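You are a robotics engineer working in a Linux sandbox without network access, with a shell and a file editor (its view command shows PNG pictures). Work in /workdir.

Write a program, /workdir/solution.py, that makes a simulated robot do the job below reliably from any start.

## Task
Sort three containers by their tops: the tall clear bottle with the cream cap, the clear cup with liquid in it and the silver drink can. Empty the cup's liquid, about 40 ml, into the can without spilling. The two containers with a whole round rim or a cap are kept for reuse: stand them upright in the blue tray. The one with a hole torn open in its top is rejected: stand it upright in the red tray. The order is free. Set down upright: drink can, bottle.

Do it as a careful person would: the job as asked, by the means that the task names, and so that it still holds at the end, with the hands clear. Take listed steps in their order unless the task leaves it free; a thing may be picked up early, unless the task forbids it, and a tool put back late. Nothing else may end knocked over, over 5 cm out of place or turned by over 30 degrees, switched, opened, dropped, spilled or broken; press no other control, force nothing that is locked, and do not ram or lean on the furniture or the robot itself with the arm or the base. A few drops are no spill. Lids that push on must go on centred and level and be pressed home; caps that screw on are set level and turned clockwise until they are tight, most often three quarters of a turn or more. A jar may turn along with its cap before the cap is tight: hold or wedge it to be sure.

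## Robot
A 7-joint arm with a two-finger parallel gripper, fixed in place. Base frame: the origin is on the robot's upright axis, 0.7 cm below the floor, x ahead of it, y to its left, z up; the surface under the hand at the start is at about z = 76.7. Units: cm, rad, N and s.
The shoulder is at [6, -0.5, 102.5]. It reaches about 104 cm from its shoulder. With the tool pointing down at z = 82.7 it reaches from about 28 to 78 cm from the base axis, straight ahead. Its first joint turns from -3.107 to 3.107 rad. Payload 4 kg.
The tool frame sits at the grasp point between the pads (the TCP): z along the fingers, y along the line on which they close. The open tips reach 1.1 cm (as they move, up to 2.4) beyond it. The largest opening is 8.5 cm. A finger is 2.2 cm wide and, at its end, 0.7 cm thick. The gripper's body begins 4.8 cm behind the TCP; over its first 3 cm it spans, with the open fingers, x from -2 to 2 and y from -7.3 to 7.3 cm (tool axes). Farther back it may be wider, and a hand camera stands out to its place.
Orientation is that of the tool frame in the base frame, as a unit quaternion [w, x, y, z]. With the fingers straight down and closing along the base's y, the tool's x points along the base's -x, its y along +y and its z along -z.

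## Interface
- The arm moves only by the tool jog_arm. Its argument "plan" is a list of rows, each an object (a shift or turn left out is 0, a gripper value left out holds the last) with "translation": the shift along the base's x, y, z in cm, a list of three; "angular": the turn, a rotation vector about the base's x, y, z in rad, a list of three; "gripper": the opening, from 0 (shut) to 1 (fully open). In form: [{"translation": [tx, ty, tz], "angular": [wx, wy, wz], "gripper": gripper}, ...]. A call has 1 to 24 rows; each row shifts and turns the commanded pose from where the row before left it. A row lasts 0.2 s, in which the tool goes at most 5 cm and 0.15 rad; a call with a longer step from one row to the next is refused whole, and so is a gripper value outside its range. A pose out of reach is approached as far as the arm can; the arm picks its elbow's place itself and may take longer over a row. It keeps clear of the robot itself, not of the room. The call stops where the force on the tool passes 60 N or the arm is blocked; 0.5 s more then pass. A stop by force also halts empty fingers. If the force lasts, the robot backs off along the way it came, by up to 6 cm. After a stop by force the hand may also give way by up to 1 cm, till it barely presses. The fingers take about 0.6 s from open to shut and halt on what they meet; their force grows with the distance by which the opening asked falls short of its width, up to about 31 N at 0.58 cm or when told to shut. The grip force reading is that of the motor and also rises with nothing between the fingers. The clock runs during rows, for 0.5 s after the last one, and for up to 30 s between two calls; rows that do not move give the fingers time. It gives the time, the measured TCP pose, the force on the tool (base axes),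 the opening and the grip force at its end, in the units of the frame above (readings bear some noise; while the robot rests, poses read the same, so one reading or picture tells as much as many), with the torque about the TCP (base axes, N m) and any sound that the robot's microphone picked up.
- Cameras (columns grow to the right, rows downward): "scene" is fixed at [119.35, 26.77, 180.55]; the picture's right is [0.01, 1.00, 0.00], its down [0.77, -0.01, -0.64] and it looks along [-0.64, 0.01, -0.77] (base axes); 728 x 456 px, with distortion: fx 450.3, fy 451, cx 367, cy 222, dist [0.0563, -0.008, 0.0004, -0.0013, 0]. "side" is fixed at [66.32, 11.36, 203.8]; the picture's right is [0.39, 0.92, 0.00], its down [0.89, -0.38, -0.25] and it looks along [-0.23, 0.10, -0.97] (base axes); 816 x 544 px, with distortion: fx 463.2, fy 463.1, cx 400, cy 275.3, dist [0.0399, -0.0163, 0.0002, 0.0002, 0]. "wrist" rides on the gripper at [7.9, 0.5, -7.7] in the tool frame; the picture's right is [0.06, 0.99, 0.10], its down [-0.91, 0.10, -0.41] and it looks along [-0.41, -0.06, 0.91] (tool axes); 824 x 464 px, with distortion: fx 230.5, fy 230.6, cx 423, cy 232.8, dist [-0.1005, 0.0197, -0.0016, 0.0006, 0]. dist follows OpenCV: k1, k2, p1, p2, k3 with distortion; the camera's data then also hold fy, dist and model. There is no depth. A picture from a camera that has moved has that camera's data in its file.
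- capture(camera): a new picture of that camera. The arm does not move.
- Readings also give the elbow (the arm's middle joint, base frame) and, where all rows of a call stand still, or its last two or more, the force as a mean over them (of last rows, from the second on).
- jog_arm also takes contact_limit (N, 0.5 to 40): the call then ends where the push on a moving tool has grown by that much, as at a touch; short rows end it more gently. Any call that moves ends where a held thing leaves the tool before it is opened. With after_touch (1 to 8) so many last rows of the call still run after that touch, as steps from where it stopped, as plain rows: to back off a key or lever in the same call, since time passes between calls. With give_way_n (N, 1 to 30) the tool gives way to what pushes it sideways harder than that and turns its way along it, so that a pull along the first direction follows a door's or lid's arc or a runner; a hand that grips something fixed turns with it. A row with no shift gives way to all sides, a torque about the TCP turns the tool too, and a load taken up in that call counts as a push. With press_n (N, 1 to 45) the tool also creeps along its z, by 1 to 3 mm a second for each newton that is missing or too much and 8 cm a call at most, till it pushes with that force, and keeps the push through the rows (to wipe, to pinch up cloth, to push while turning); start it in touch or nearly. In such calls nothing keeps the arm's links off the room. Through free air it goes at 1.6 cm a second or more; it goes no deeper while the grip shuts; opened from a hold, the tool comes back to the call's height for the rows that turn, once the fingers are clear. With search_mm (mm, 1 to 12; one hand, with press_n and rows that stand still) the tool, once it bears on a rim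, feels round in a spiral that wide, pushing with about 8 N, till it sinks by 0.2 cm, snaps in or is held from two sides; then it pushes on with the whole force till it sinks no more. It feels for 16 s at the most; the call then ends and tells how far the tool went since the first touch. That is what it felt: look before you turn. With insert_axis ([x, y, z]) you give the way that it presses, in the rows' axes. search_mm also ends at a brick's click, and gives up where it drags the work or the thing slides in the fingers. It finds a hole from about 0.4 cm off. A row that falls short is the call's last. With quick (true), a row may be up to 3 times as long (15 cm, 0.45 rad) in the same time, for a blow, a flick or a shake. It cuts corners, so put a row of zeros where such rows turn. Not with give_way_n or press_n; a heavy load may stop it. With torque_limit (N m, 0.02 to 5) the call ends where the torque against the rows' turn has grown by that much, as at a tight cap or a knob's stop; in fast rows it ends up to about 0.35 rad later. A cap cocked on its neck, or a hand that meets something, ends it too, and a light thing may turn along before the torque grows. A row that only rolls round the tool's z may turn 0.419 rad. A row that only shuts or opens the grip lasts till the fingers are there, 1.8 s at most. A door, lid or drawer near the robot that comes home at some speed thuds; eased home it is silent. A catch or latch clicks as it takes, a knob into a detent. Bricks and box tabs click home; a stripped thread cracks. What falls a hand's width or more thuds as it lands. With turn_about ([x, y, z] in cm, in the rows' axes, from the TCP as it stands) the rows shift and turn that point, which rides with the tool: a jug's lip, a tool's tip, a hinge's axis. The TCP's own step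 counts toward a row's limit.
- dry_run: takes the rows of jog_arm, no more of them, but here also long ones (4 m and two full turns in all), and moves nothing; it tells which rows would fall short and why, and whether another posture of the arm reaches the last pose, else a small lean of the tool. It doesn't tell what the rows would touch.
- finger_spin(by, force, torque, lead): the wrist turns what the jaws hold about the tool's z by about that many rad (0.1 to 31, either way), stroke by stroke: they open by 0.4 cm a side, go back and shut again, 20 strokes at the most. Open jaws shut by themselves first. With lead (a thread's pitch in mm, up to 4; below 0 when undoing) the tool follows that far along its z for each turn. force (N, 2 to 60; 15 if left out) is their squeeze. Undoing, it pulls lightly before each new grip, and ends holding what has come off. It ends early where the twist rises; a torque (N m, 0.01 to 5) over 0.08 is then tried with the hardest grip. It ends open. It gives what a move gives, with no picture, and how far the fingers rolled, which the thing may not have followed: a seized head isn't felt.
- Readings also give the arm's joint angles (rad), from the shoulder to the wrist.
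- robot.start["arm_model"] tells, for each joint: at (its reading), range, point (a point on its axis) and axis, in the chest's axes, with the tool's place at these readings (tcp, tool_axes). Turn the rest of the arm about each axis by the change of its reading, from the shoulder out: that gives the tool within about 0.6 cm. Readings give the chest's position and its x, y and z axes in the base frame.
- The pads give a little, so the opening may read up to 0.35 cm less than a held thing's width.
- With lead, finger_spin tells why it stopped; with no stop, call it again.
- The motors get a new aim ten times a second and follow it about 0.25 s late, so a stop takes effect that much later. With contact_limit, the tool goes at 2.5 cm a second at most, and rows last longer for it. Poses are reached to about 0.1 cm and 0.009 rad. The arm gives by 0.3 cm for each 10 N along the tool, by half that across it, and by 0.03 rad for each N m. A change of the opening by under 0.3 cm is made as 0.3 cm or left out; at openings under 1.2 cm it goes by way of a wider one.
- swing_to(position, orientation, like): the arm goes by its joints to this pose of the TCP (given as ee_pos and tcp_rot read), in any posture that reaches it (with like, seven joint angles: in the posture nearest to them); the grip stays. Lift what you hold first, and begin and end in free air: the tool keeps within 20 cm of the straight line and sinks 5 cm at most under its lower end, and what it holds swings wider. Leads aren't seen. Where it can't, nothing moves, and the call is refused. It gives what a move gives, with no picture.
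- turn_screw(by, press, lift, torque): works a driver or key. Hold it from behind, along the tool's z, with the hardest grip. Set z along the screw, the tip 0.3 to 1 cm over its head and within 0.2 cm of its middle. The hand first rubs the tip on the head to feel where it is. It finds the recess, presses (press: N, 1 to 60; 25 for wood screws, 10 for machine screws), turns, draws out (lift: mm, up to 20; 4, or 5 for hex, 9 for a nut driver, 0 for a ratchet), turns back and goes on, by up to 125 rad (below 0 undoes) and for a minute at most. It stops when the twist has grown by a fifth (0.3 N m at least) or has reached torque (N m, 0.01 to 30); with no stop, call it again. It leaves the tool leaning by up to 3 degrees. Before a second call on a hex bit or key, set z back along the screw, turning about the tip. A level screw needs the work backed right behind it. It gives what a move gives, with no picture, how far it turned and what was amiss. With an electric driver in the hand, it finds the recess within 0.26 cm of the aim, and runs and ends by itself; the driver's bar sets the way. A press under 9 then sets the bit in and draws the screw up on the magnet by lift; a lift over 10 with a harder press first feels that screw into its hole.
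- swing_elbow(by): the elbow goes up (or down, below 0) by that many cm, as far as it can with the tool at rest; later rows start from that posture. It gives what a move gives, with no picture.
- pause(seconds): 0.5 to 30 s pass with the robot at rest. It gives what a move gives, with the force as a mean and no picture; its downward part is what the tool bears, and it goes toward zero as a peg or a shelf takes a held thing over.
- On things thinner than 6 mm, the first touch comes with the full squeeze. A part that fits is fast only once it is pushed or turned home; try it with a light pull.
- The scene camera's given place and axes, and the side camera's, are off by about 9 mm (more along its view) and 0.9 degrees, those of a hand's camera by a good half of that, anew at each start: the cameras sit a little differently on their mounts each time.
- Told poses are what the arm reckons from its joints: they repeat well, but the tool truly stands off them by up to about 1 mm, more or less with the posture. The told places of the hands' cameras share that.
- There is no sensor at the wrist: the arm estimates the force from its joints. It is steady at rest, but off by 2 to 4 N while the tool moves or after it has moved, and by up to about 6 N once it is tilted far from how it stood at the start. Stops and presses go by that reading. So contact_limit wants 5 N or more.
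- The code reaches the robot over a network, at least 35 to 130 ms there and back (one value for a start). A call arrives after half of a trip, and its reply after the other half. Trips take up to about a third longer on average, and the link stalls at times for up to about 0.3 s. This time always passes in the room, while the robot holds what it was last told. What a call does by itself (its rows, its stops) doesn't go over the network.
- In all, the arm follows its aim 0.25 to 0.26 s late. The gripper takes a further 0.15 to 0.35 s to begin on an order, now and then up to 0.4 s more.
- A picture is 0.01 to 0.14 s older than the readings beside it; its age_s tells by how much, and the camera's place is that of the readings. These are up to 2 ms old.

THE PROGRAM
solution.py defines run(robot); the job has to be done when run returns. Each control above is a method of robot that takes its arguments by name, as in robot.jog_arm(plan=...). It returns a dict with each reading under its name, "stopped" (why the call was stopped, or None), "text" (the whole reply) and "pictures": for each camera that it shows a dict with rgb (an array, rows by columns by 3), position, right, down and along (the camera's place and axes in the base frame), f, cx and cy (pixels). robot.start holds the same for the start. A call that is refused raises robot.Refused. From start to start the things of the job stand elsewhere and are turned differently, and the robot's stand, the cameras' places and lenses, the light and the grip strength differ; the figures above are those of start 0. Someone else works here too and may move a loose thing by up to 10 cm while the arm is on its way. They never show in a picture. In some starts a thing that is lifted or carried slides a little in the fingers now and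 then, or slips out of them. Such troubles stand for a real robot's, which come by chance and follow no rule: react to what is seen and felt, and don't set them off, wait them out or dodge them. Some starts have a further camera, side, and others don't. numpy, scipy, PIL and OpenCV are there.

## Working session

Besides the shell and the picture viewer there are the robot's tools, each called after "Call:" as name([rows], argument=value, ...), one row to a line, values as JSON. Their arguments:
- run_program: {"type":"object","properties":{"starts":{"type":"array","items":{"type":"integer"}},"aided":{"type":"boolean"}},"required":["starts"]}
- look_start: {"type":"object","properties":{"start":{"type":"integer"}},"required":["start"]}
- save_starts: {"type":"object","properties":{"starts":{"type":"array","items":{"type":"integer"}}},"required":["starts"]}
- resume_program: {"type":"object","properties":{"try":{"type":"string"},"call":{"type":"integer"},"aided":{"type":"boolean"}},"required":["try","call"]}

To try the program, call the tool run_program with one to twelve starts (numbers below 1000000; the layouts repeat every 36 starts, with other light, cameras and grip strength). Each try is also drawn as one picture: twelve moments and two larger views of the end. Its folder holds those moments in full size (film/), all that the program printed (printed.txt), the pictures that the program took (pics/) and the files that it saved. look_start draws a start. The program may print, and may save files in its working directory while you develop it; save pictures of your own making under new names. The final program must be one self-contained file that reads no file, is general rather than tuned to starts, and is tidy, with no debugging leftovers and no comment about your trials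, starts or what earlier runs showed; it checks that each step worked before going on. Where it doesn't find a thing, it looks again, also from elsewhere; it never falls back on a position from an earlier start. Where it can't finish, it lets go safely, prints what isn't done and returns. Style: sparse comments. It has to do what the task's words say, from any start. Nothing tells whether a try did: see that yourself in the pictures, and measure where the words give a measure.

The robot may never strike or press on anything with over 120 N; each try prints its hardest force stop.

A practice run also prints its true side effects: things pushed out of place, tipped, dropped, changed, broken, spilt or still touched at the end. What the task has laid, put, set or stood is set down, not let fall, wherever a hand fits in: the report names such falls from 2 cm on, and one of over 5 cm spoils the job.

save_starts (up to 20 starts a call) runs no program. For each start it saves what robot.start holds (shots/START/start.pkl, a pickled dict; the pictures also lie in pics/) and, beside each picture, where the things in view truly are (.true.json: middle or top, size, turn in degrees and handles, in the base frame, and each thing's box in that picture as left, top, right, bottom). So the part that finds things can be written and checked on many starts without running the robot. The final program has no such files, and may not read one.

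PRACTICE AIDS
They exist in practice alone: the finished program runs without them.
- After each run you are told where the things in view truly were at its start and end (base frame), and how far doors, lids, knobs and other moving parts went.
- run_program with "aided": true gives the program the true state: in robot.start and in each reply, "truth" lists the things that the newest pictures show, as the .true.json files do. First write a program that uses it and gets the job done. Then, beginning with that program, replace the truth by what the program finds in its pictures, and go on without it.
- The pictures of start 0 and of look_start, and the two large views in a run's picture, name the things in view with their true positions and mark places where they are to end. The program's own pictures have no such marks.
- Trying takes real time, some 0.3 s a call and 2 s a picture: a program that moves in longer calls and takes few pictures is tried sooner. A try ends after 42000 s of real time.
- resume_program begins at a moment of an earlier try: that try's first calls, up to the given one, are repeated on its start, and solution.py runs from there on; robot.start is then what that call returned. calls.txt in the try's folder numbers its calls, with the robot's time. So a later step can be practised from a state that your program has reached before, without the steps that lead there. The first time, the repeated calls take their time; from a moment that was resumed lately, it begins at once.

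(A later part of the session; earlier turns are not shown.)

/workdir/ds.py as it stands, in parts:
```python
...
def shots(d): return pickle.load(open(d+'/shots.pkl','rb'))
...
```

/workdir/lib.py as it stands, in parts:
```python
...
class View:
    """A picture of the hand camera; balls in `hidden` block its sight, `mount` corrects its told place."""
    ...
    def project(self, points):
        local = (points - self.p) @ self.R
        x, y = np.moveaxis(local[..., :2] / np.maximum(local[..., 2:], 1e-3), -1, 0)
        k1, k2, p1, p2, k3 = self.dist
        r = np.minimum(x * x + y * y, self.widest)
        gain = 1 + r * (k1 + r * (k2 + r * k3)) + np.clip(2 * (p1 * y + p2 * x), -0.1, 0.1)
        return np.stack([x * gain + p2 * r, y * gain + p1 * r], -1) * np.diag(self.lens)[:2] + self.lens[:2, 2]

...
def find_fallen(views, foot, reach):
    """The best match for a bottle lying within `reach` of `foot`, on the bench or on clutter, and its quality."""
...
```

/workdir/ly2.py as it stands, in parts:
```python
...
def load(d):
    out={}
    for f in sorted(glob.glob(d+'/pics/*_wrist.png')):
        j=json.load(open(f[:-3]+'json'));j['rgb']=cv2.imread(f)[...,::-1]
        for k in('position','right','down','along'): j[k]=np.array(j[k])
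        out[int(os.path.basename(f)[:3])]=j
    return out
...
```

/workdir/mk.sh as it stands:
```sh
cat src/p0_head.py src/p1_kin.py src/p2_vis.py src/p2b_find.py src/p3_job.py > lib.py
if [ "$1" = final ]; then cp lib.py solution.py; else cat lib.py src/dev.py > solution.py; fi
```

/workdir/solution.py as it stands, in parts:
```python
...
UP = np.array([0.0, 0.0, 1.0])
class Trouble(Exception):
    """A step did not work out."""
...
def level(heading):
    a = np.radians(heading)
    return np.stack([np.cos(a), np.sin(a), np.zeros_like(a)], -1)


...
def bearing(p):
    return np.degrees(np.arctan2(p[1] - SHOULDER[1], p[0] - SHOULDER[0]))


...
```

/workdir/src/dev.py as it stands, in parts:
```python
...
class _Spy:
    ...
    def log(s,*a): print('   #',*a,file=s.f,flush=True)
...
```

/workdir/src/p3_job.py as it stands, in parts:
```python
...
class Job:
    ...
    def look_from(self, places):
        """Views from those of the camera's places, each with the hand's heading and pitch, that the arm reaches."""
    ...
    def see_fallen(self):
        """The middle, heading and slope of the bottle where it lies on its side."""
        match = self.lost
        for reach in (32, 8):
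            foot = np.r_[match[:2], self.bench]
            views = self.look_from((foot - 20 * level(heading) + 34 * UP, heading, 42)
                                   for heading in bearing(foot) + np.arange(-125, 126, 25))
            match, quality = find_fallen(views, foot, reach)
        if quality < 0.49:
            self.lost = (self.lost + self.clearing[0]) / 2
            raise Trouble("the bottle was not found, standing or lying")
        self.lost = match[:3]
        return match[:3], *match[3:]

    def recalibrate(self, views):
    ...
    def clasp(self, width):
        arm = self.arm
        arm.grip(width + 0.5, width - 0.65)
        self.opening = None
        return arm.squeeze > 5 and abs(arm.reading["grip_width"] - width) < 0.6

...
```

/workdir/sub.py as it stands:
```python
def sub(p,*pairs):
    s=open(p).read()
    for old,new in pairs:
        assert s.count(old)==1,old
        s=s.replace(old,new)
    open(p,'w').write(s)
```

View /workdir/runs/056_start4/film.png

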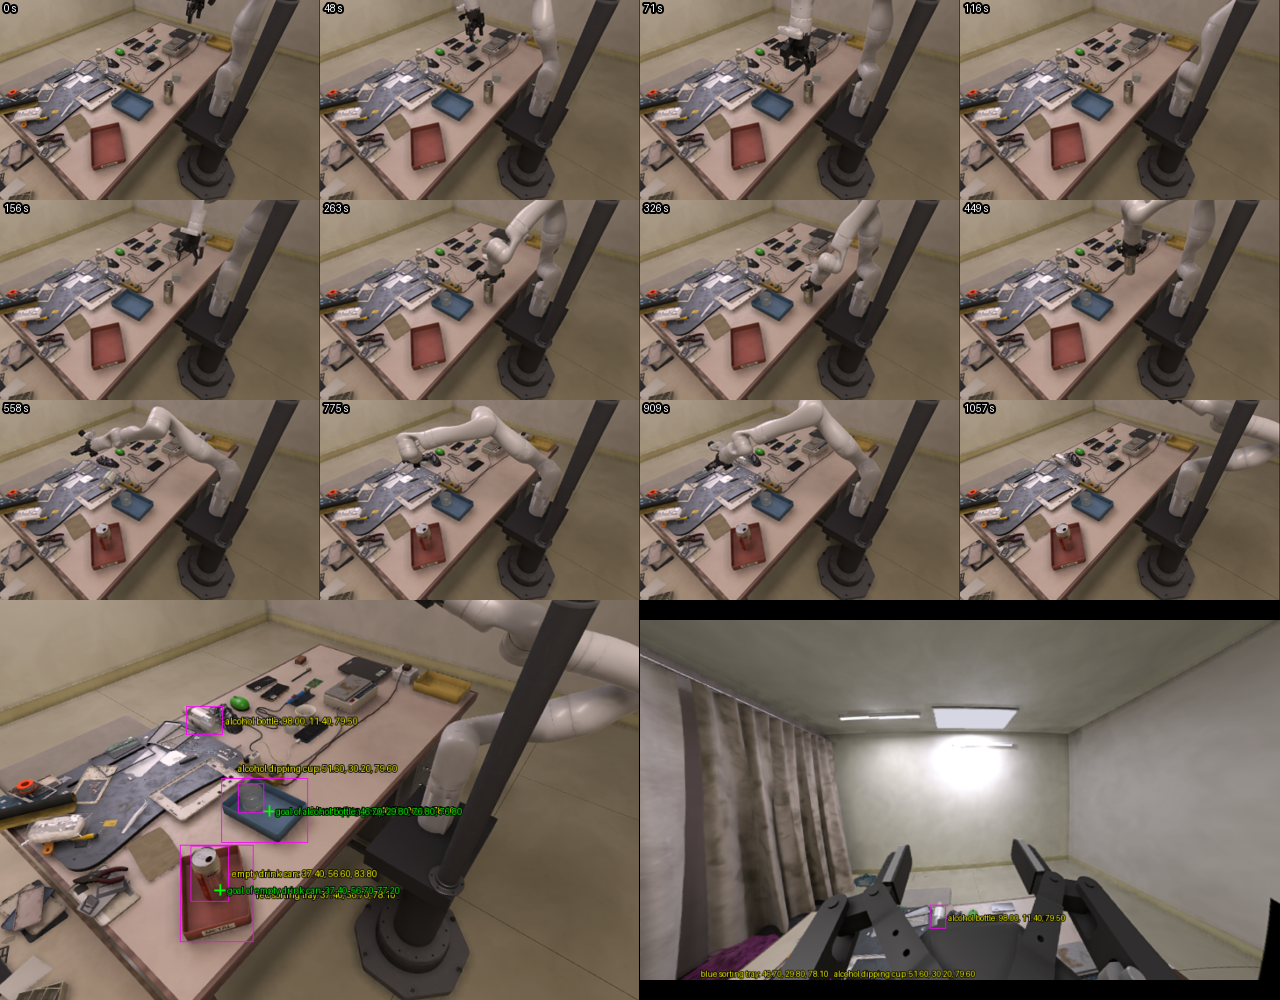

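```bash
cd /workdir && cat > ly8.py <<'E'
import pickle,numpy as np,cv2,time
from lib import *
sh=pickle.load(open('runs/056_start4/shots.pkl','rb'))
L=open('runs/056_start4/log.txt').read().split('\n')
groups=[];cur=[]
for l in L:
    if 'capture look_from' in l: cur.append(int(l.split()[0]))
    elif 'find_fallen' in l: groups.append(cur);cur=[]
    elif 'capture' in l or 'SURVEY' in l: cur=[]
print([len(g) for g in groups])
g=groups[2];V=[View(s['pic'],s['hidden'],s['mount']) for s in sh if s['n'] in g]
t=time.time();print(find_fallen(V,np.array([98,11.4,76.1]),6),find_fallen(V,np.array([85.7,18.6,76.1]),20),time.time()-t)
ims=[]
for v in V:
    x,y=v.project(np.array([98,11.4,79.5])).astype(int);im=np.pad(v.rgb,((100,100),(100,100),(0,0)))
    ims.append(cv2.resize(im[np.clip(y,0,463)+20:np.clip(y,0,463)+180,np.clip(x,0,823)+20:np.clip(x,0,823)+180],None,fx=2,fy=2))
ims+=[ims[0]*0]*(-len(ims)%4)
cv2.imwrite('tv.png',np.vstack([np.hstack(ims[k:k+4]) for k in range(0,len(ims),4)])[...,::-1])
E
python3 ly8.py
```

```text
[5, 5, 5, 6, 6, 5, 6, 6]
(array([ 9.90e+01,  1.16e+01,  7.96e+01, -9.10e-01, -4.80e-02]), np.float64(0.47799256724820827)) (array([ 9.90e+01,  1.16e+01,  7.96e+01, -9.10e-01, -4.80e-02]), np.float64(0.4779925672482109)) 13.655282258987427
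```

View /workdir/tv.png

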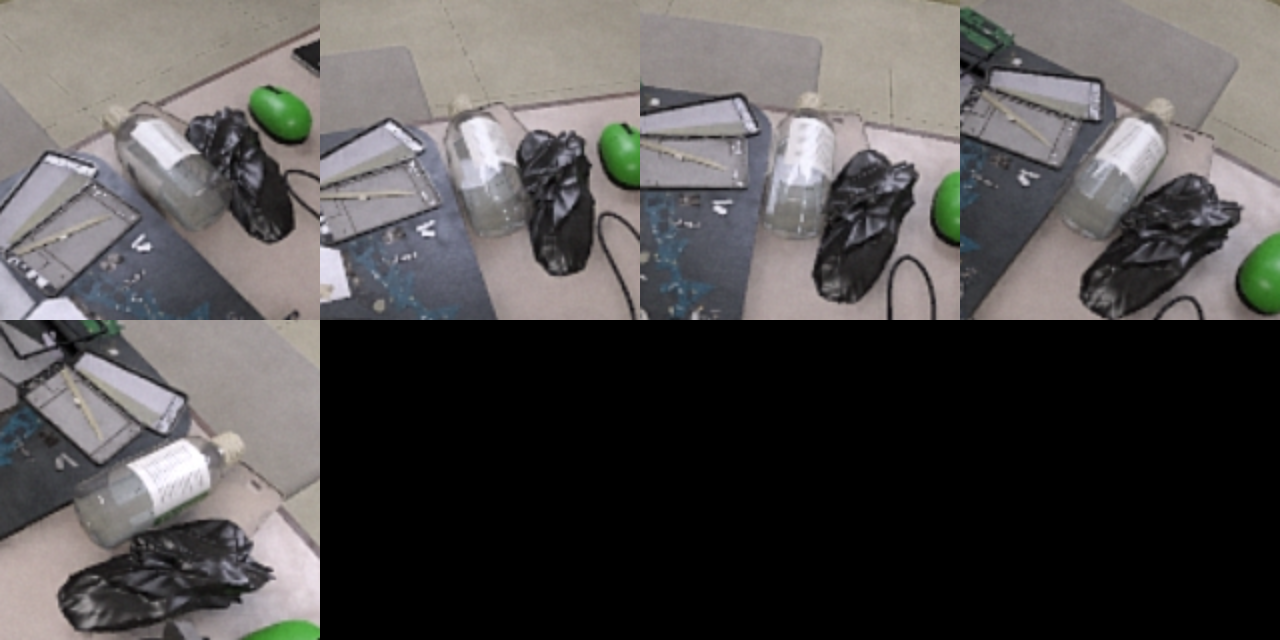

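```bash
cd /workdir && python3 - <<'E'
from sub import sub
sub('src/p3_job.py',
("""        match = self.lost
        for reach in (32, 8):
            foot = np.r_[match[:2], self.bench]
            views = self.look_from((foot - 20 * level(heading) + 34 * UP, heading, 42)
                                   for heading in bearing(foot) + np.arange(-125, 126, 25))
            match, quality = find_fallen(views, foot, reach)
        if quality < 0.49:
            self.lost = (self.lost + self.clearing[0]) / 2
            raise Trouble("the bottle was not found, standing or lying")
        self.lost = match[:3]
        return match[:3], *match[3:]
""","""        for widest in (20, 36):
            match = self.lost
            for reach in (widest, 8):
                foot = np.r_[match[:2], self.bench]
                views = self.look_from((foot - 20 * level(heading) + 34 * UP, heading, 42)
                                       for heading in bearing(foot) + np.arange(-125, 126, 25))
                match, quality = find_fallen(views, foot, reach)
            if quality > 0.49:
                self.lost = match[:3]
                return match[:3], *match[3:]
        self.lost = (self.lost + self.clearing[0]) / 2
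        raise Trouble("the bottle was not found, standing or lying")
"""),
("""arm.squeeze > 5 and abs(arm.reading["grip_width"] - width) < 0.6""","""arm.squeeze > 5 and arm.reading["grip_width"] < width + 0.6"""))
E
sh mk.sh && cat src/exp8.py >> solution.py; grep -h -B1 "# clasp" runs/0[34]*/log.txt | grep jog_arm | sed 's/.* g \([0-9.]*\) \([0-9.]*\) q.*/\1 \2/' | awk '$1>5' | sort -n | sed -n '1,6p;$p'
```

```text
5.12 0.0
5.12 0.1
5.12 0.1
5.12 17.1
5.13 20.4
5.18 14.5
6.94 57.2
```

Call:
run_program(starts=[4,17], aided=true)

```text
start 4: the program ran to its end; ended at 1981 s after 987 calls; force stops 0; side effects: none; picture: runs/057_start4/film.png
truly, at the start (base frame, cm): alcohol dipping cup middle [40.0, -6.8, 79.2], turned -45.0 degrees; empty drink can middle [32.6, 13.2, 83.4], turned -148.0 degrees; blue sorting tray middle [46.7, 29.8, 78.1], turned 95.0 degrees; red sorting tray middle [37.4, 56.7, 78.1], turned -125.0 degrees; alcohol bottle middle [85.7, 18.6, 85.7], turned -155.0 degrees
truly, at the end (base frame, cm): alcohol dipping cup middle [51.5, 30.2, 79.6], turned 30.0 degrees; empty drink can middle [37.4, 56.5, 83.8], turned -72.0 degrees; blue sorting tray middle [46.7, 29.9, 78.1], turned 95.0 degrees; red sorting tray middle [37.4, 56.7, 78.1], turned -125.0 degrees; alcohol bottle middle [42.1, 29.4, 84.9], turned 39.0 degrees
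truly, parts that move: heating plate switch turns from -11 (shut) to 11 (open) degrees: -11 at the start, -11 to -11 on the way, -11 at the end; power strip switch turns from -11 (shut) to 11 (open) degrees: -11 at the start, -11 to -11 on the way, -11 at the end; pliers handle turns from 0 (shut) to 32 (open) degrees: -0 at the start, -0 to -0 on the way, -0 at the end; tweezer leaf turns from 0 (shut) to 4 (open) degrees: -0 at the start, -0 to -0 on the way, -0 at the end; soldering iron switch turns from -11 (shut) to 11 (open) degrees: -11 at the start, -11 to -11 on the way, -11 at the end; parts scale tare button slides from 0 (shut) to 2 (open) mm: -0 at the start, -0 to -0 on the way, -0 at the end
Trouble: the bottle is no longer where it stood.
fall -55 True
Trouble: the bottle is no longer where it stood.
Trouble: the bottle slipped out of the fingers.
Trouble: the bottle is no longer where it stood.
fall 58 True
Trouble: the bottle is no longer where it stood.
fall 82 True
Trouble: the bottle is no longer where it stood.
fall -110 True

start 17: the program ran to its end; ended at 1516 s after 737 calls; force stops 0; side effects: alcohol bottle tipped; jack flex was pushed out of place; picture: runs/057_start17/film.png
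truly, at the start (base frame, cm): alcohol dipping cup middle [41.6, -6.7, 78.9], turned -164.0 degrees; empty drink can middle [28.5, 4.5, 83.2], turned 119.0 degrees; blue sorting tray middle [49.4, 19.0, 77.9], turned -108.0 degrees; red sorting tray middle [37.3, 44.4, 77.9], turned 121.0 degrees; alcohol bottle middle [86.5, 1.0, 85.5], turned -163.0 degrees
truly, at the end (base frame, cm): alcohol dipping cup middle [53.9, 17.7, 79.3], turned -96.0 degrees; empty drink can middle [37.1, 44.4, 83.6], turned -166.0 degrees; blue sorting tray middle [49.4, 19.0, 77.9], turned -108.0 degrees; red sorting tray middle [37.3, 44.4, 77.9], turned 121.0 degrees; alcohol bottle middle [104.2, -6.4, 80.1], turned -122.0 degrees
truly, parts that move: heating plate switch turns from -11 (shut) to 11 (open) degrees: -11 at the start, -11 to -11 on the way, -11 at the end; power strip switch turns from -11 (shut) to 11 (open) degrees: -11 at the start, -11 to -11 on the way, -11 at the end; pliers handle turns from 0 (shut) to 32 (open) degrees: 0 at the start, 0 to 0 on the way, 0 at the end; tweezer leaf turns from 0 (shut) to 4 (open) degrees: -0 at the start, -0 to -0 on the way, -0 at the end; soldering iron switch turns from -11 (shut) to 11 (open) degrees: -11 at the start, -11 to -11 on the way, -11 at the end
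Trouble: the bottle is no longer where it stood.
fall 3 True
Trouble: the bottle is no longer where it stood.
Trouble: the bottle was not found, standing or lying.
Trouble: the bottle was not found, standing or lying.
Trouble: the bottle was not found, standing or lying.
fall -14 False
```

```bash
cd /workdir && sh mk.sh final && cp solution.py final_v58.py && rm -rf src_bak58 && cp -r src src_bak58 && wc -l solution.py && awk 'length>120{print FILENAME":"NR": "length}' solution.py; (python3 -m pyflakes solution.py 2>&1 | head); grep -n "open(\|truth\|pickle\|imwrite\|SPY\|start [0-9]" solution.py; python3 - <<'E'
import ast,re,collections
src=open('solution.py').read();t=ast.parse(src)
words=collections.Counter(re.findall(r'[A-Za-z_]\w*',src))
names=[n.name for n in ast.walk(t) if isinstance(n,(ast.FunctionDef,ast.ClassDef))]+[n.id for n in ast.walk(t) if isinstance(n,ast.Name) and isinstance(n.ctx,ast.Store)]+[a.asname or a.name for n in ast.walk(t) if isinstance(n,(ast.Import,ast.ImportFrom)) for a in n.names]
print('used once:',sorted({n for n in names if words[n]<2}))
E
grep -n "#" solution.py | cut -c1-150
```

```text
1272 solution.py
python3.13: No module named pyflakes
used once: ['__post_init__']
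27:    colour: tuple  # weights of log red, green and blue that set it off
49:    rings: tuple  # (depth below the top, radius) of its round edges, the top first
52:    seat: tuple  # its top when held: ahead of, beside and above the TCP
54:    pitches: tuple  # of the fingers, the best first
107:# ---------------------------------------------------------------- the arm
327:# ---------------------------------------------------------------- the hand camera
468:# ---------------------------------------------------------------- finding things
470:# Edges of the bottle's cap, label and body: depth, radius and angle from the side that faces the eye.
687:# ---------------------------------------------------------------- the job
689:# Camera places (bearing, distance from the shoulder, height over the bench) with the hand's turn and pitch.
695:FAN = 18  # how far the hand turns either way about a frail thing to feel its width
696:CAP_SEAT, BODY_SEAT = (0.7, 0, 1.3), (0, 0, 13.5)  # the two holds on a lying bottle
718:    # ------------------------------------------------------------ planning
794:        if pitch < 30:  # so flat a hand hides what lies just ahead of it
841:    # ------------------------------------------------------------ moving
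899:    # ------------------------------------------------------------ looking
1016:    # ------------------------------------------------------------ handling
1223:    # ------------------------------------------------------------ the whole
```

Call:
run_program(starts=[800096,835184,398959,78252,366005])

```text
start 800096: the program ran to its end; ended at 617 s after 328 calls; force stops 0; side effects: none; picture: runs/058_start800096/film.png
truly, at the start (base frame, cm): alcohol dipping cup middle [16.6, -31.0, 78.9], turned -111.0 degrees; empty drink can middle [35.7, -28.0, 83.2], turned 15.0 degrees; blue sorting tray middle [54.2, -20.3, 77.9], turned -130.0 degrees; red sorting tray middle [68.1, 5.7, 77.9], turned 170.0 degrees; alcohol bottle middle [68.3, -59.8, 85.5], turned 154.0 degrees; grey heating plate cord middle [28.0, -53.3, 76.6]
truly, at the end (base frame, cm): alcohol dipping cup middle [50.8, -17.2, 79.3], turned -128.0 degrees; empty drink can middle [68.2, 5.5, 83.6], turned 57.0 degrees; blue sorting tray middle [54.2, -20.3, 77.9], turned -130.0 degrees; red sorting tray middle [68.1, 5.7, 77.9], turned 170.0 degrees; alcohol bottle middle [57.6, -23.5, 84.7], turned 173.0 degrees; bottle cap middle [57.6, -23.5, 92.9], turned 173.0 degrees; grey heating plate plug middle [47.8, -36.0, 79.0], turned -50.0 degrees; grey USB plug middle [52.9, -41.9, 83.1], turned -50.0 degrees; power strip switch middle [50.5, -39.1, 78.8], turned to -11.0 degrees (shut -11.0, open 11.0); white phone charger middle [52.9, -41.9, 80.1], turned -50.0 degrees; yellow power strip middle [51.5, -40.2, 77.3], turned -50.0 degrees; white charging lead middle [45.5, -46.8, 80.0]; black iron plug middle [55.2, -44.7, 79.0], turned -50.0 degrees
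truly, parts that move: heating plate switch turns from -11 (shut) to 11 (open) degrees: -11 at the start, -11 to -11 on the way, -11 at the end; power strip switch turns from -11 (shut) to 11 (open) degrees: -11 at the start, -11 to -11 on the way, -11 at the end; pliers handle turns from 0 (shut) to 32 (open) degrees: -0 at the start, -0 to -0 on the way, -0 at the end; tweezer leaf turns from 0 (shut) to 4 (open) degrees: -0 at the start, -0 to -0 on the way, -0 at the end; soldering iron switch turns from -11 (shut) to 11 (open) degrees: -11 at the start, -11 to -11 on the way, -11 at the end

start 835184: the program ran to its end; ended at 585 s after 331 calls; force stops 0; side effects: none; picture: runs/058_start835184/film.png
truly, at the start (base frame, cm): alcohol dipping cup middle [33.8, -11.8, 79.4], turned 99.0 degrees; empty drink can middle [31.2, 1.5, 83.7], turned 120.0 degrees; blue sorting tray middle [34.2, 20.3, 78.4], turned -39.0 degrees; red sorting tray middle [35.2, 58.9, 78.4], turned -133.0 degrees; alcohol bottle middle [86.9, 15.2, 86.0], turned -154.0 degrees
truly, at the end (base frame, cm): alcohol dipping cup middle [37.1, 24.0, 79.8], turned 113.0 degrees; empty drink can middle [35.1, 59.2, 84.1], turned 151.0 degrees; blue sorting tray middle [34.2, 20.3, 78.4], turned -39.0 degrees; red sorting tray middle [35.2, 58.9, 78.4], turned -133.0 degrees; alcohol bottle middle [31.4, 16.8, 85.2], turned -91.0 degrees; bottle cap middle [31.4, 16.8, 93.4], turned -91.0 degrees; grey heating plate plug middle [55.5, 13.8, 79.5], turned 2.0 degrees; power strip switch middle [59.6, 14.0, 79.3], turned to -11.0 degrees (shut -11.0, open 11.0); grey USB plug middle [63.3, 14.1, 83.7], turned 2.0 degrees; white phone charger middle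 [63.3, 14.1, 80.6], turned 2.0 degrees; yellow power strip middle [61.1, 14.0, 77.8], turned 2.0 degrees; white charging lead middle [62.5, 5.3, 80.5]; black iron plug middle [66.9, 14.3, 79.5], turned 2.0 degrees
truly, parts that move: heating plate switch turns from -11 (shut) to 11 (open) degrees: -11 at the start, -11 to -11 on the way, -11 at the end; power strip switch turns from -11 (shut) to 11 (open) degrees: -11 at the start, -11 to -11 on the way, -11 at the end; pliers handle turns from 0 (shut) to 32 (open) degrees: -0 at the start, -0 to -0 on the way, -0 at the end; tweezer leaf turns from 0 (shut) to 4 (open) degrees: -0 at the start, -0 to -0 on the way, -0 at the end; soldering iron switch turns from -11 (shut) to 11 (open) degrees: -11 at the start, -11 to -11 on the way, -11 at the end; parts scale tare button slides from 0 (shut) to 2 (open) mm: -0 at the start, -0 to -0 on the way, -0 at the end

start 398959: the program ran to its end; ended at 617 s after 330 calls; force stops 0; side effects: none; picture: runs/058_start398959/film.png
truly, at the start (base frame, cm): alcohol dipping cup middle [35.1, -18.7, 78.7], turned -179.0 degrees; empty drink can middle [26.9, -0.8, 82.9], turned -108.0 degrees; blue sorting tray middle [36.8, 39.3, 77.6], turned 10.0 degrees; red sorting tray middle [33.2, 66.9, 77.6], turned -99.0 degrees; alcohol bottle middle [83.9, 13.3, 85.2], turned -159.0 degrees; grey heating plate cord middle [51.4, -11.4, 76.4]; white charging lead middle [59.3, 5.9, 79.8]; grey heating plate plug middle [52.6, 14.9, 78.8], turned -3.0 degrees; grey USB plug middle [60.4, 14.5, 82.9], turned -3.0 degrees; white charging plug middle [59.1, -7.4, 76.0], turned 84.0 degrees
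truly, at the end (base frame, cm): alcohol dipping cup middle [35.9, 43.8, 79.1], turned -126.0 degrees; empty drink can middle [33.3, 66.7, 83.3], turned -86.0 degrees; blue sorting tray middle [36.8, 39.3, 77.6], turned 10.0 degrees; red sorting tray middle [33.2, 66.9, 77.6], turned -99.0 degrees; alcohol bottle middle [37.7, 34.8, 84.4], turned -112.0 degrees; bottle cap middle [37.7, 34.8, 92.7], turned -112.0 degrees; grey heating plate plug middle [52.6, 14.9, 78.8], turned -3.0 degrees; power strip switch middle [56.7, 14.7, 78.5], turned to -11.0 degrees (shut -11.0, open 11.0); grey USB plug middle [60.4, 14.5, 82.9], turned -3.0 degrees; white phone charger middle [60.4, 14.5, 79.9], turned -3.0 degrees; yellow power strip middle [58.2, 14.6, 77.0], turned -3.0 degrees
truly, parts that move: heating plate switch turns from -11 (shut) to 11 (open) degrees: -11 at the start, -11 to -11 on the way, -11 at the end; power strip switch turns from -11 (shut) to 11 (open) degrees: -11 at the start, -11 to -11 on the way, -11 at the end; pliers handle turns from 0 (shut) to 32 (open) degrees: -0 at the start, -0 to -0 on the way, -0 at the end; tweezer leaf turns from 0 (shut) to 4 (open) degrees: -0 at the start, -0 to -0 on the way, -0 at the end; soldering iron switch turns from -11 (shut) to 11 (open) degrees: -11 at the start, -11 to -11 on the way, -11 at the end; parts scale tare button slides from 0 (shut) to 2 (open) mm: -0 at the start, -0 to -0 on the way, -0 at the end

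start 78252: the program ran to its end; ended at 609 s after 329 calls; force stops 0; side effects: none; picture: runs/058_start78252/film.png
truly, at the start (base frame, cm): alcohol dipping cup middle [2.4, -24.3, 78.5], turned 149.0 degrees; empty drink can middle [8.1, -35.5, 82.8], turned -20.0 degrees; blue sorting tray middle [32.7, -30.6, 77.5], turned -17.0 degrees; red sorting tray middle [56.7, -38.5, 77.5], turned 130.0 degrees; alcohol bottle middle [15.2, -83.8, 85.1], turned 111.0 degrees
truly, at the end (base frame, cm): alcohol dipping cup middle [31.3, -35.0, 78.9], turned 174.0 degrees; empty drink can middle [56.8, -38.4, 83.2], turned 17.0 degrees; blue sorting tray middle [32.7, -30.6, 77.5], turned -17.0 degrees; red sorting tray middle [56.7, -38.5, 77.5], turned 130.0 degrees; alcohol bottle middle [33.7, -26.3, 84.3], turned -169.0 degrees; bottle cap middle [33.7, -26.3, 92.5], turned -169.0 degrees; grey heating plate plug middle [16.7, -52.4, 78.6], turned -93.0 degrees; power strip switch middle [16.5, -56.5, 78.4], turned to -11.0 degrees (shut -11.0, open 11.0); grey USB plug middle [16.3, -60.2, 82.8], turned -93.0 degrees; white phone charger middle [16.3, -60.2, 79.7], turned -93.0 degrees; yellow power strip middle [16.4, -58.0, 76.9], turned -93.0 degrees; white charging lead middle [7.6, -58.6, 79.6]; black iron plug middle [16.1, -63.8, 78.6], turned -93.0 degrees
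truly, parts that move: power strip switch turns from -11 (shut) to 11 (open) degrees: -11 at the start, -11 to -11 on the way, -11 at the end; pliers handle turns from 0 (shut) to 32 (open) degrees: -0 at the start, -0 to -0 on the way, -0 at the end; tweezer leaf turns from 0 (shut) to 4 (open) degrees: -0 at the start, -0 to -0 on the way, -0 at the end

start 366005: the program ran to its end; ended at 597 s after 326 calls; force stops 0; side effects: none; picture: runs/058_start366005/film.png
truly, at the start (base frame, cm): alcohol dipping cup middle [46.0, -4.9, 79.3], turned 119.0 degrees; empty drink can middle [30.4, 4.7, 83.5], turned -161.0 degrees; blue sorting tray middle [38.7, 39.0, 78.2], turned 89.0 degrees; red sorting tray middle [31.6, 60.7, 78.2], turned -162.0 degrees; alcohol bottle middle [87.4, 23.3, 85.8], turned -154.0 degrees; grey heating plate cord middle [57.5, -4.6, 77.0]; brown power strip cord middle [54.4, -22.5, 76.9]; heating plate switch middle [62.0, -29.4, 81.1], turned to -11.0 degrees (shut -11.0, open 11.0); blue test phone middle [65.1, -7.6, 76.6], turned 92.0 degrees; white charging plug middle [64.8, 0.2, 76.6], turned 89.0 degrees; white charging lead middle [63.0, 13.3, 80.4]; clear screw pot middle [72.0, -3.8, 77.7], turned -88.0 degrees; white cleaning dish middle [73.3, -13.8, 78.0], turned -88.0 degrees
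truly, at the end (base frame, cm): alcohol dipping cup middle [43.4, 39.1, 79.7], turned -167.0 degrees; empty drink can middle [31.7, 60.8, 83.9], turned -62.0 degrees; blue sorting tray middle [38.7, 39.1, 78.2], turned 89.0 degrees; red sorting tray middle [31.6, 60.8, 78.2], turned -162.0 degrees; alcohol bottle middle [33.9, 39.1, 85.0], turned -106.0 degrees; bottle cap middle [33.9, 39.1, 93.3], turned -106.0 degrees; grey heating plate plug middle [56.0, 21.8, 79.4], turned 2.0 degrees; grey USB plug middle [63.8, 22.1, 83.5], turned 2.0 degrees; power strip switch middle [60.1, 21.9, 79.1], turned to -11.0 degrees (shut -11.0, open 11.0); white phone charger middle [63.8, 22.1, 80.5], turned 2.0 degrees; yellow power strip middle [61.6, 22.0, 77.6], turned 2.0 degrees; white charging lead middle [63.0, 13.3, 80.4]; black iron plug middle [67.4, 22.2, 79.4], turned 2.0 degrees
truly, parts that move: heating plate switch turns from -11 (shut) to 11 (open) degrees: -11 at the start, -11 to -11 on the way, -11 at the end; power strip switch turns from -11 (shut) to 11 (open) degrees: -11 at the start, -11 to -11 on the way, -11 at the end; tweezer leaf turns from 0 (shut) to 4 (open) degrees: -0 at the start, -0 to -0 on the way, -0 at the end; pliers handle turns from 0 (shut) to 32 (open) degrees: -0 at the start, -0 to -0 on the way, -0 at the end; soldering iron switch turns from -11 (shut) to 11 (open) degrees: -11 at the start, -11 to -11 on the way, -11 at the end; parts scale tare button slides from 0 (shut) to 2 (open) mm: -0 at the start, -0 to -0 on the way, -0 at the end
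```

Call:
run_program(starts=[419545,361437,567490,821896,640523])

```text
start 419545: the program ran to its end; ended at 576 s after 325 calls; force stops 0; side effects: none; picture: runs/059_start419545/film.png
truly, at the start (base frame, cm): alcohol dipping cup middle [33.8, -10.6, 79.8], turned -61.0 degrees; empty drink can middle [31.4, 10.3, 84.1], turned -31.0 degrees; blue sorting tray middle [39.1, 28.9, 78.8], turned 179.0 degrees; red sorting tray middle [27.2, 62.6, 78.8], turned -125.0 degrees; alcohol bottle middle [81.9, 17.2, 86.4], turned -157.0 degrees
truly, at the end (base frame, cm): alcohol dipping cup middle [39.0, 24.4, 80.2], turned -33.0 degrees; empty drink can middle [27.1, 62.7, 84.5], turned -21.0 degrees; blue sorting tray middle [39.1, 28.9, 78.8], turned 179.0 degrees; red sorting tray middle [27.2, 62.6, 78.8], turned -125.0 degrees; alcohol bottle middle [39.2, 33.4, 85.6], turned -105.0 degrees; bottle cap middle [39.2, 33.4, 93.8], turned -105.0 degrees; grey heating plate plug middle [50.5, 17.6, 80.0], turned -1.0 degrees; grey USB plug middle [58.3, 17.5, 84.1], turned -1.0 degrees; power strip switch middle [54.6, 17.5, 79.7], turned to -11.0 degrees (shut -11.0, open 11.0); white phone charger middle [58.3, 17.5, 81.1], turned -1.0 degrees; white charging lead middle [56.9, 8.7, 80.9]; yellow power strip middle [56.1, 17.5, 78.2], turned -1.0 degrees; black iron plug middle [61.9, 17.4, 80.0], turned -1.0 degrees; grey heating plate cord middle [50.3, -8.8, 77.6]; white charging plug middle [57.9, -4.5, 77.2], turned 86.0 degrees
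truly, parts that move: power strip switch turns from -11 (shut) to 11 (open) degrees: -11 at the start, -11 to -11 on the way, -11 at the end; heating plate switch turns from -11 (shut) to 11 (open) degrees: -11 at the start, -11 to -11 on the way, -11 at the end; pliers handle turns from 0 (shut) to 32 (open) degrees: -0 at the start, -0 to -0 on the way, -0 at the end; tweezer leaf turns from 0 (shut) to 4 (open) degrees: -0 at the start, -0 to -0 on the way, -0 at the end; mouse wheel turns from -1440 (shut) to 1440 (open) degrees: 0 at the start, 0 to 0 on the way, 0 at the end; right mouse button turns from 0 (shut) to 1 (open) degrees: -0 at the start, -0 to -0 on the way, -0 at the end; soldering iron switch turns from -11 (shut) to 11 (open) degrees: -11 at the start, -11 to -11 on the way, -11 at the end; parts scale tare button slides from 0 (shut) to 2 (open) mm: -0 at the start, -0 to -0 on the way, -0 at the end

start 361437: the program ran to its end; ended at 602 s after 325 calls; force stops 0; side effects: none; picture: runs/059_start361437/film.png
truly, at the start (base frame, cm): alcohol dipping cup middle [27.5, -0.3, 78.6], turned -142.0 degrees; empty drink can middle [40.7, 6.2, 82.9], turned -42.0 degrees; blue sorting tray middle [29.1, 31.7, 77.6], turned 13.0 degrees; red sorting tray middle [25.4, 69.1, 77.6], turned 121.0 degrees; alcohol bottle middle [82.0, 24.0, 85.2], turned -151.0 degrees; grey USB plug middle [58.5, 21.6, 82.9], turned 5.0 degrees; grey heating plate plug middle [50.8, 20.9, 78.8], turned 5.0 degrees; white phone charger middle [58.5, 21.6, 79.9], turned 5.0 degrees; power strip switch middle [54.9, 21.3, 78.5], turned to -11.0 degrees (shut -11.0, open 11.0); white charging lead middle [58.3, 12.8, 79.7]; yellow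 power strip middle [56.3, 21.4, 77.0], turned 5.0 degrees; black iron plug middle [62.1, 22.0, 78.8], turned 5.0 degrees
truly, at the end (base frame, cm): alcohol dipping cup middle [28.1, 36.1, 79.0], turned -109.0 degrees; empty drink can middle [25.4, 69.1, 83.3], turned -1.0 degrees; blue sorting tray middle [29.1, 31.7, 77.6], turned 13.0 degrees; red sorting tray middle [25.4, 69.1, 77.6], turned 121.0 degrees; alcohol bottle middle [30.2, 27.2, 84.4], turned -90.0 degrees; bottle cap middle [30.2, 27.2, 92.6], turned -90.0 degrees; grey heating plate plug middle [50.8, 20.9, 78.8], turned 5.0 degrees; power strip switch middle [54.9, 21.3, 78.5], turned to -11.0 degrees (shut -11.0, open 11.0); grey USB plug middle [58.5, 21.6, 82.9], turned 5.0 degrees; white phone charger middle [58.5, 21.6, 79.9], turned 5.0 degrees; yellow power strip middle [56.3, 21.4, 77.0], turned 5.0 degrees; white charging lead middle [58.3, 12.8, 79.7]; black iron plug middle [62.1, 22.0, 78.8], turned 5.0 degrees
truly, parts that move: power strip switch turns from -11 (shut) to 11 (open) degrees: -11 at the start, -11 to -11 on the way, -11 at the end; heating plate switch turns from -11 (shut) to 11 (open) degrees: -11 at the start, -11 to -11 on the way, -11 at the end; tweezer leaf turns from 0 (shut) to 4 (open) degrees: -0 at the start, -0 to -0 on the way, -0 at the end; pliers handle turns from 0 (shut) to 32 (open) degrees: -0 at the start, -0 to -0 on the way, -0 at the end; soldering iron switch turns from -11 (shut) to 11 (open) degrees: -11 at the start, -11 to -11 on the way, -11 at the end; parts scale tare button slides from 0 (shut) to 2 (open) mm: -0 at the start, -0 to -0 on the way, -0 at the end

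start 567490: the program ran to its end; ended at 603 s after 326 calls; force stops 0; side effects: none; picture: runs/059_start567490/film.png
truly, at the start (base frame, cm): alcohol dipping cup middle [31.4, -5.2, 79.3], turned 116.0 degrees; empty drink can middle [43.5, 2.1, 83.5], turned -165.0 degrees; blue sorting tray middle [29.5, 18.4, 78.2], turned -12.0 degrees; red sorting tray middle [32.8, 67.2, 78.2], turned 16.0 degrees; alcohol bottle middle [84.3, 25.7, 85.8], turned -150.0 degrees; grey heating plate plug middle [53.1, 22.3, 79.4], turned 6.0 degrees; grey USB plug middle [60.8, 23.1, 83.5], turned 6.0 degrees; power strip switch middle [57.1, 22.7, 79.1], turned to -11.0 degrees (shut -11.0, open 11.0); white phone charger middle [60.8, 23.1, 80.5], turned 6.0 degrees; white charging lead middle [60.6, 14.2, 80.4]; yellow power strip middle [58.6, 22.9, 77.6], turned 6.0 degrees; black iron plug middle [64.4, 23.5, 79.4], turned 6.0 degrees
truly, at the end (base frame, cm): alcohol dipping cup middle [28.6, 13.8, 79.7], turned 149.0 degrees; empty drink can middle [32.8, 67.6, 83.9], turned -119.0 degrees; blue sorting tray middle [29.5, 18.4, 78.2], turned -12.0 degrees; red sorting tray middle [32.8, 67.2, 78.2], turned 16.0 degrees; alcohol bottle middle [30.6, 22.8, 85.0], turned -85.0 degrees; bottle cap middle [30.6, 22.8, 93.3], turned -85.0 degrees; grey heating plate plug middle [53.1, 22.3, 79.4], turned 6.0 degrees; grey heating plate cord middle [56.1, -3.9, 77.0]; white charging lead middle [60.6, 14.2, 80.4]; power strip switch middle [57.1, 22.7, 79.1], turned to -11.0 degrees (shut -11.0, open 11.0); grey USB plug middle [60.8, 23.1, 83.5], turned 6.0 degrees; white phone charger middle [60.8, 23.1, 80.5], turned 6.0 degrees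; yellow power strip middle [58.6, 22.9, 77.6], turned 6.0 degrees; white charging plug middle [63.1, 1.3, 76.6], turned 93.0 degrees
truly, parts that move: power strip switch turns from -11 (shut) to 11 (open) degrees: -11 at the start, -11 to -11 on the way, -11 at the end; heating plate switch turns from -11 (shut) to 11 (open) degrees: -11 at the start, -11 to -11 on the way, -11 at the end; tweezer leaf turns from 0 (shut) to 4 (open) degrees: -0 at the start, -0 to -0 on the way, -0 at the end; pliers handle turns from 0 (shut) to 32 (open) degrees: 0.1 at the start, 0.1 to 0.1 on the way, 0.1 at the end; soldering iron switch turns from -11 (shut) to 11 (open) degrees: -11 at the start, -11 to -11 on the way, -11 at the end; parts scale tare button slides from 0 (shut) to 2 (open) mm: -0 at the start, -0 to -0 on the way, -0 at the end

start 821896: the program ran to its end; ended at 589 s after 330 calls; force stops 0; side effects: none; picture: runs/059_start821896/film.png
truly, at the start (base frame, cm): alcohol dipping cup middle [34.9, -6.0, 79.0], turned 163.0 degrees; empty drink can middle [36.2, 7.2, 83.3], turned 109.0 degrees; blue sorting tray middle [36.6, 26.4, 78.0], turned 173.0 degrees; red sorting tray middle [30.4, 64.1, 78.0], turned -71.0 degrees; alcohol bottle middle [81.5, 16.4, 85.6], turned -153.0 degrees
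truly, at the end (base frame, cm): alcohol dipping cup middle [37.1, 31.1, 79.4], turned -171.0 degrees; empty drink can middle [30.3, 64.1, 83.7], turned 157.0 degrees; blue sorting tray middle [36.6, 26.4, 78.0], turned 173.0 degrees; red sorting tray middle [30.4, 64.1, 78.0], turned -71.0 degrees; alcohol bottle middle [36.0, 21.9, 84.8], turned -109.0 degrees; bottle cap middle [36.0, 21.9, 93.0], turned -109.0 degrees; grey heating plate plug middle [50.1, 14.5, 79.1], turned 3.0 degrees; grey USB plug middle [57.9, 14.9, 83.3], turned 3.0 degrees; power strip switch middle [54.2, 14.7, 78.9], turned to -11.0 degrees (shut -11.0, open 11.0); white phone charger middle [57.9, 14.9, 80.2], turned 3.0 degrees; yellow power strip middle [55.7, 14.8, 77.4], turned 3.0 degrees; white charging lead middle [57.3, 6.1, 80.1]; black iron plug middle [61.5, 15.1, 79.1], turned 3.0 degrees; white tablet frame middle [67.0, 36.2, 77.5], turned -103.0 degrees
truly, parts that move: heating plate switch turns from -11 (shut) to 11 (open) degrees: -11 at the start, -11 to -11 on the way, -11 at the end; power strip switch turns from -11 (shut) to 11 (open) degrees: -11 at the start, -11 to -11 on the way, -11 at the end; pliers handle turns from 0 (shut) to 32 (open) degrees: -0 at the start, -0 to -0 on the way, -0 at the end; tweezer leaf turns from 0 (shut) to 4 (open) degrees: -0 at the start, -0 to -0 on the way, -0 at the end; soldering iron switch turns from -11 (shut) to 11 (open) degrees: -11 at the start, -11 to -11 on the way, -11 at the end

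start 640523: the program ran to its end; ended at 610 s after 328 calls; force stops 0; side effects: none; picture: runs/059_start640523/film.png
truly, at the start (base frame, cm): alcohol dipping cup middle [42.8, 7.6, 79.2], turned 2.0 degrees; empty drink can middle [30.9, 16.4, 83.4], turned 132.0 degrees; blue sorting tray middle [45.4, 36.7, 78.1], turned -74.0 degrees; red sorting tray middle [28.6, 61.9, 78.1], turned -9.0 degrees; alcohol bottle middle [86.6, 26.3, 85.7], turned -150.0 degrees
truly, at the end (base frame, cm): alcohol dipping cup middle [40.9, 35.5, 79.6], turned 65.0 degrees; empty drink can middle [28.6, 62.1, 83.8], turned -163.0 degrees; blue sorting tray middle [45.4, 36.7, 78.1], turned -74.0 degrees; red sorting tray middle [28.6, 61.9, 78.1], turned -9.0 degrees; alcohol bottle middle [49.7, 38.1, 84.9], turned -138.0 degrees; bottle cap middle [49.7, 38.1, 93.2], turned -137.0 degrees; grey heating plate plug middle [55.3, 23.0, 79.3], turned 6.0 degrees; grey USB plug middle [63.1, 23.8, 83.4], turned 6.0 degrees; power strip switch middle [59.4, 23.4, 79.0], turned to -11.0 degrees (shut -11.0, open 11.0); beige rag middle [57.0, 63.8, 76.2], its own corners [[49.8, 69.6, 76.2], [49.3, 59.7, 76.2], [64.1, 58.4, 76.2], [64.6, 68.2, 76.3]], 100% lying open; white phone charger middle [63.1, 23.8, 80.4], turned 6.0 degrees; yellow power strip middle [60.9, 23.5, 77.5], turned 6.0 degrees; white tablet frame middle [71.4, 43.9, 77.6], turned -101.0 degrees; black iron plug middle [66.7, 24.1, 79.3], turned 6.0 degrees
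truly, parts that move: heating plate switch turns from -11 (shut) to 11 (open) degrees: -11 at the start, -11 to -11 on the way, -11 at the end; power strip switch turns from -11 (shut) to 11 (open) degrees: -11 at the start, -11 to -11 on the way, -11 at the end; tweezer leaf turns from 0 (shut) to 4 (open) degrees: -0 at the start, -0 to -0 on the way, -0 at the end; pliers handle turns from 0 (shut) to 32 (open) degrees: -0 at the start, -0 to -0 on the way, -0 at the end; soldering iron switch turns from -11 (shut) to 11 (open) degrees: -11 at the start, -11 to -11 on the way, -11 at the end; parts scale tare button slides from 0 (shut) to 2 (open) mm: -0 at the start, -0 to -0 on the way, -0 at the end
```

View /workdir/runs/058_start835184/film.png

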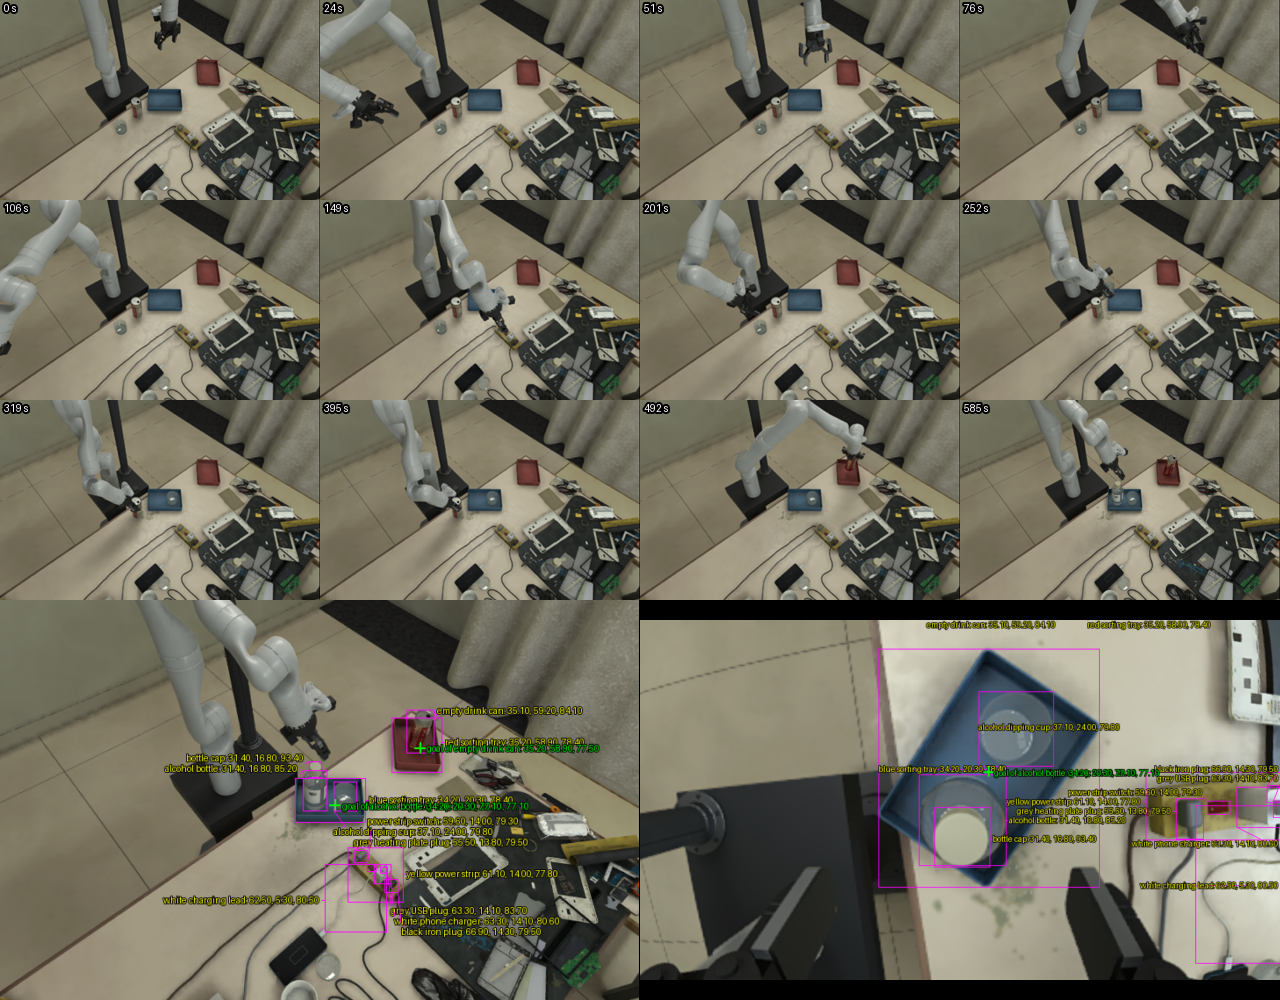

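```bash
cd /workdir && cmp solution.py final_v58.py && wc -c runs/05[89]*/printed.txt | tail -11; ls runs/058_start835184/pics | grep png | tr '\n' ' '; grep -n "pause" runs/058_start835184/calls.txt | head -3; grep -c . runs/058_start835184/calls.txt; grep "seconds.: 2\|seconds=2" runs/058_start835184/calls.txt | head
```

```text
0 runs/058_start366005/printed.txt
0 runs/058_start398959/printed.txt
0 runs/058_start78252/printed.txt
0 runs/058_start800096/printed.txt
0 runs/058_start835184/printed.txt
0 runs/059_start361437/printed.txt
0 runs/059_start419545/printed.txt
0 runs/059_start567490/printed.txt
0 runs/059_start640523/printed.txt
0 runs/059_start821896/printed.txt
0 total
000_scene.png 000_side.png 000_wrist.png 002_wrist.png 008_wrist.png 013_wrist.png 019_wrist.png 023_wrist.png 027_wrist.png 031_wrist.png 035_wrist.png 042_wrist.png 047_wrist.png 052_wrist.png 057_wrist.png 062_wrist.png 067_wrist.png 072_wrist.png 078_wrist.png 082_wrist.png 088_wrist.png 092_wrist.png 097_wrist.png 100_wrist.png 105_wrist.png 108_wrist.png 119_wrist.png 122_wrist.png 131_wrist.png 136_wrist.png 145_wrist.png 149_wrist.png 153_wrist.png 314_wrist.png 323_wrist.png 327_wrist.png 330_wrist.png 341_wrist.png 350_wrist.png 354_wrist.png 357_wrist.png 361_wrist.png 364_wrist.png 369_wrist.png 372_wrist.png 1:1 1.1 s pause
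5:5 11.2 s pause
9:9 17.8 s pause
331
```

```bash
cd /workdir && python3 - <<'E'
import glob,cv2,numpy as np
rows=[[],[],[]]
for d in sorted(glob.glob('runs/05[89]*')):
    P=sorted(glob.glob(d+'/pics/*_wrist.png'));n=[int(p.split('/')[-1][:3]) for p in P]
    k=int(np.argmax(np.diff(n)))
    for r,j in enumerate((k-7,k-6,k-5)):
        j+=1
        im=cv2.imread(P[j])[130:430,290:550].copy();im=cv2.resize(im,(156,180),interpolation=cv2.INTER_AREA)
        cv2.putText(im,d.split('start')[1]+':'+str(n[j]),(2,12),0,.4,(0,255,255),1);rows[r].append(im)
top=np.vstack([np.hstack(r) for r in rows])
d='runs/058_start835184/pics/'
low=np.hstack([cv2.resize(cv2.imread(d+f),(780,440)) for f in('092_wrist.png','372_wrist.png')])
cv2.imwrite('chk10.png',np.vstack([top,low]))
E
```

```text
(no output)
```

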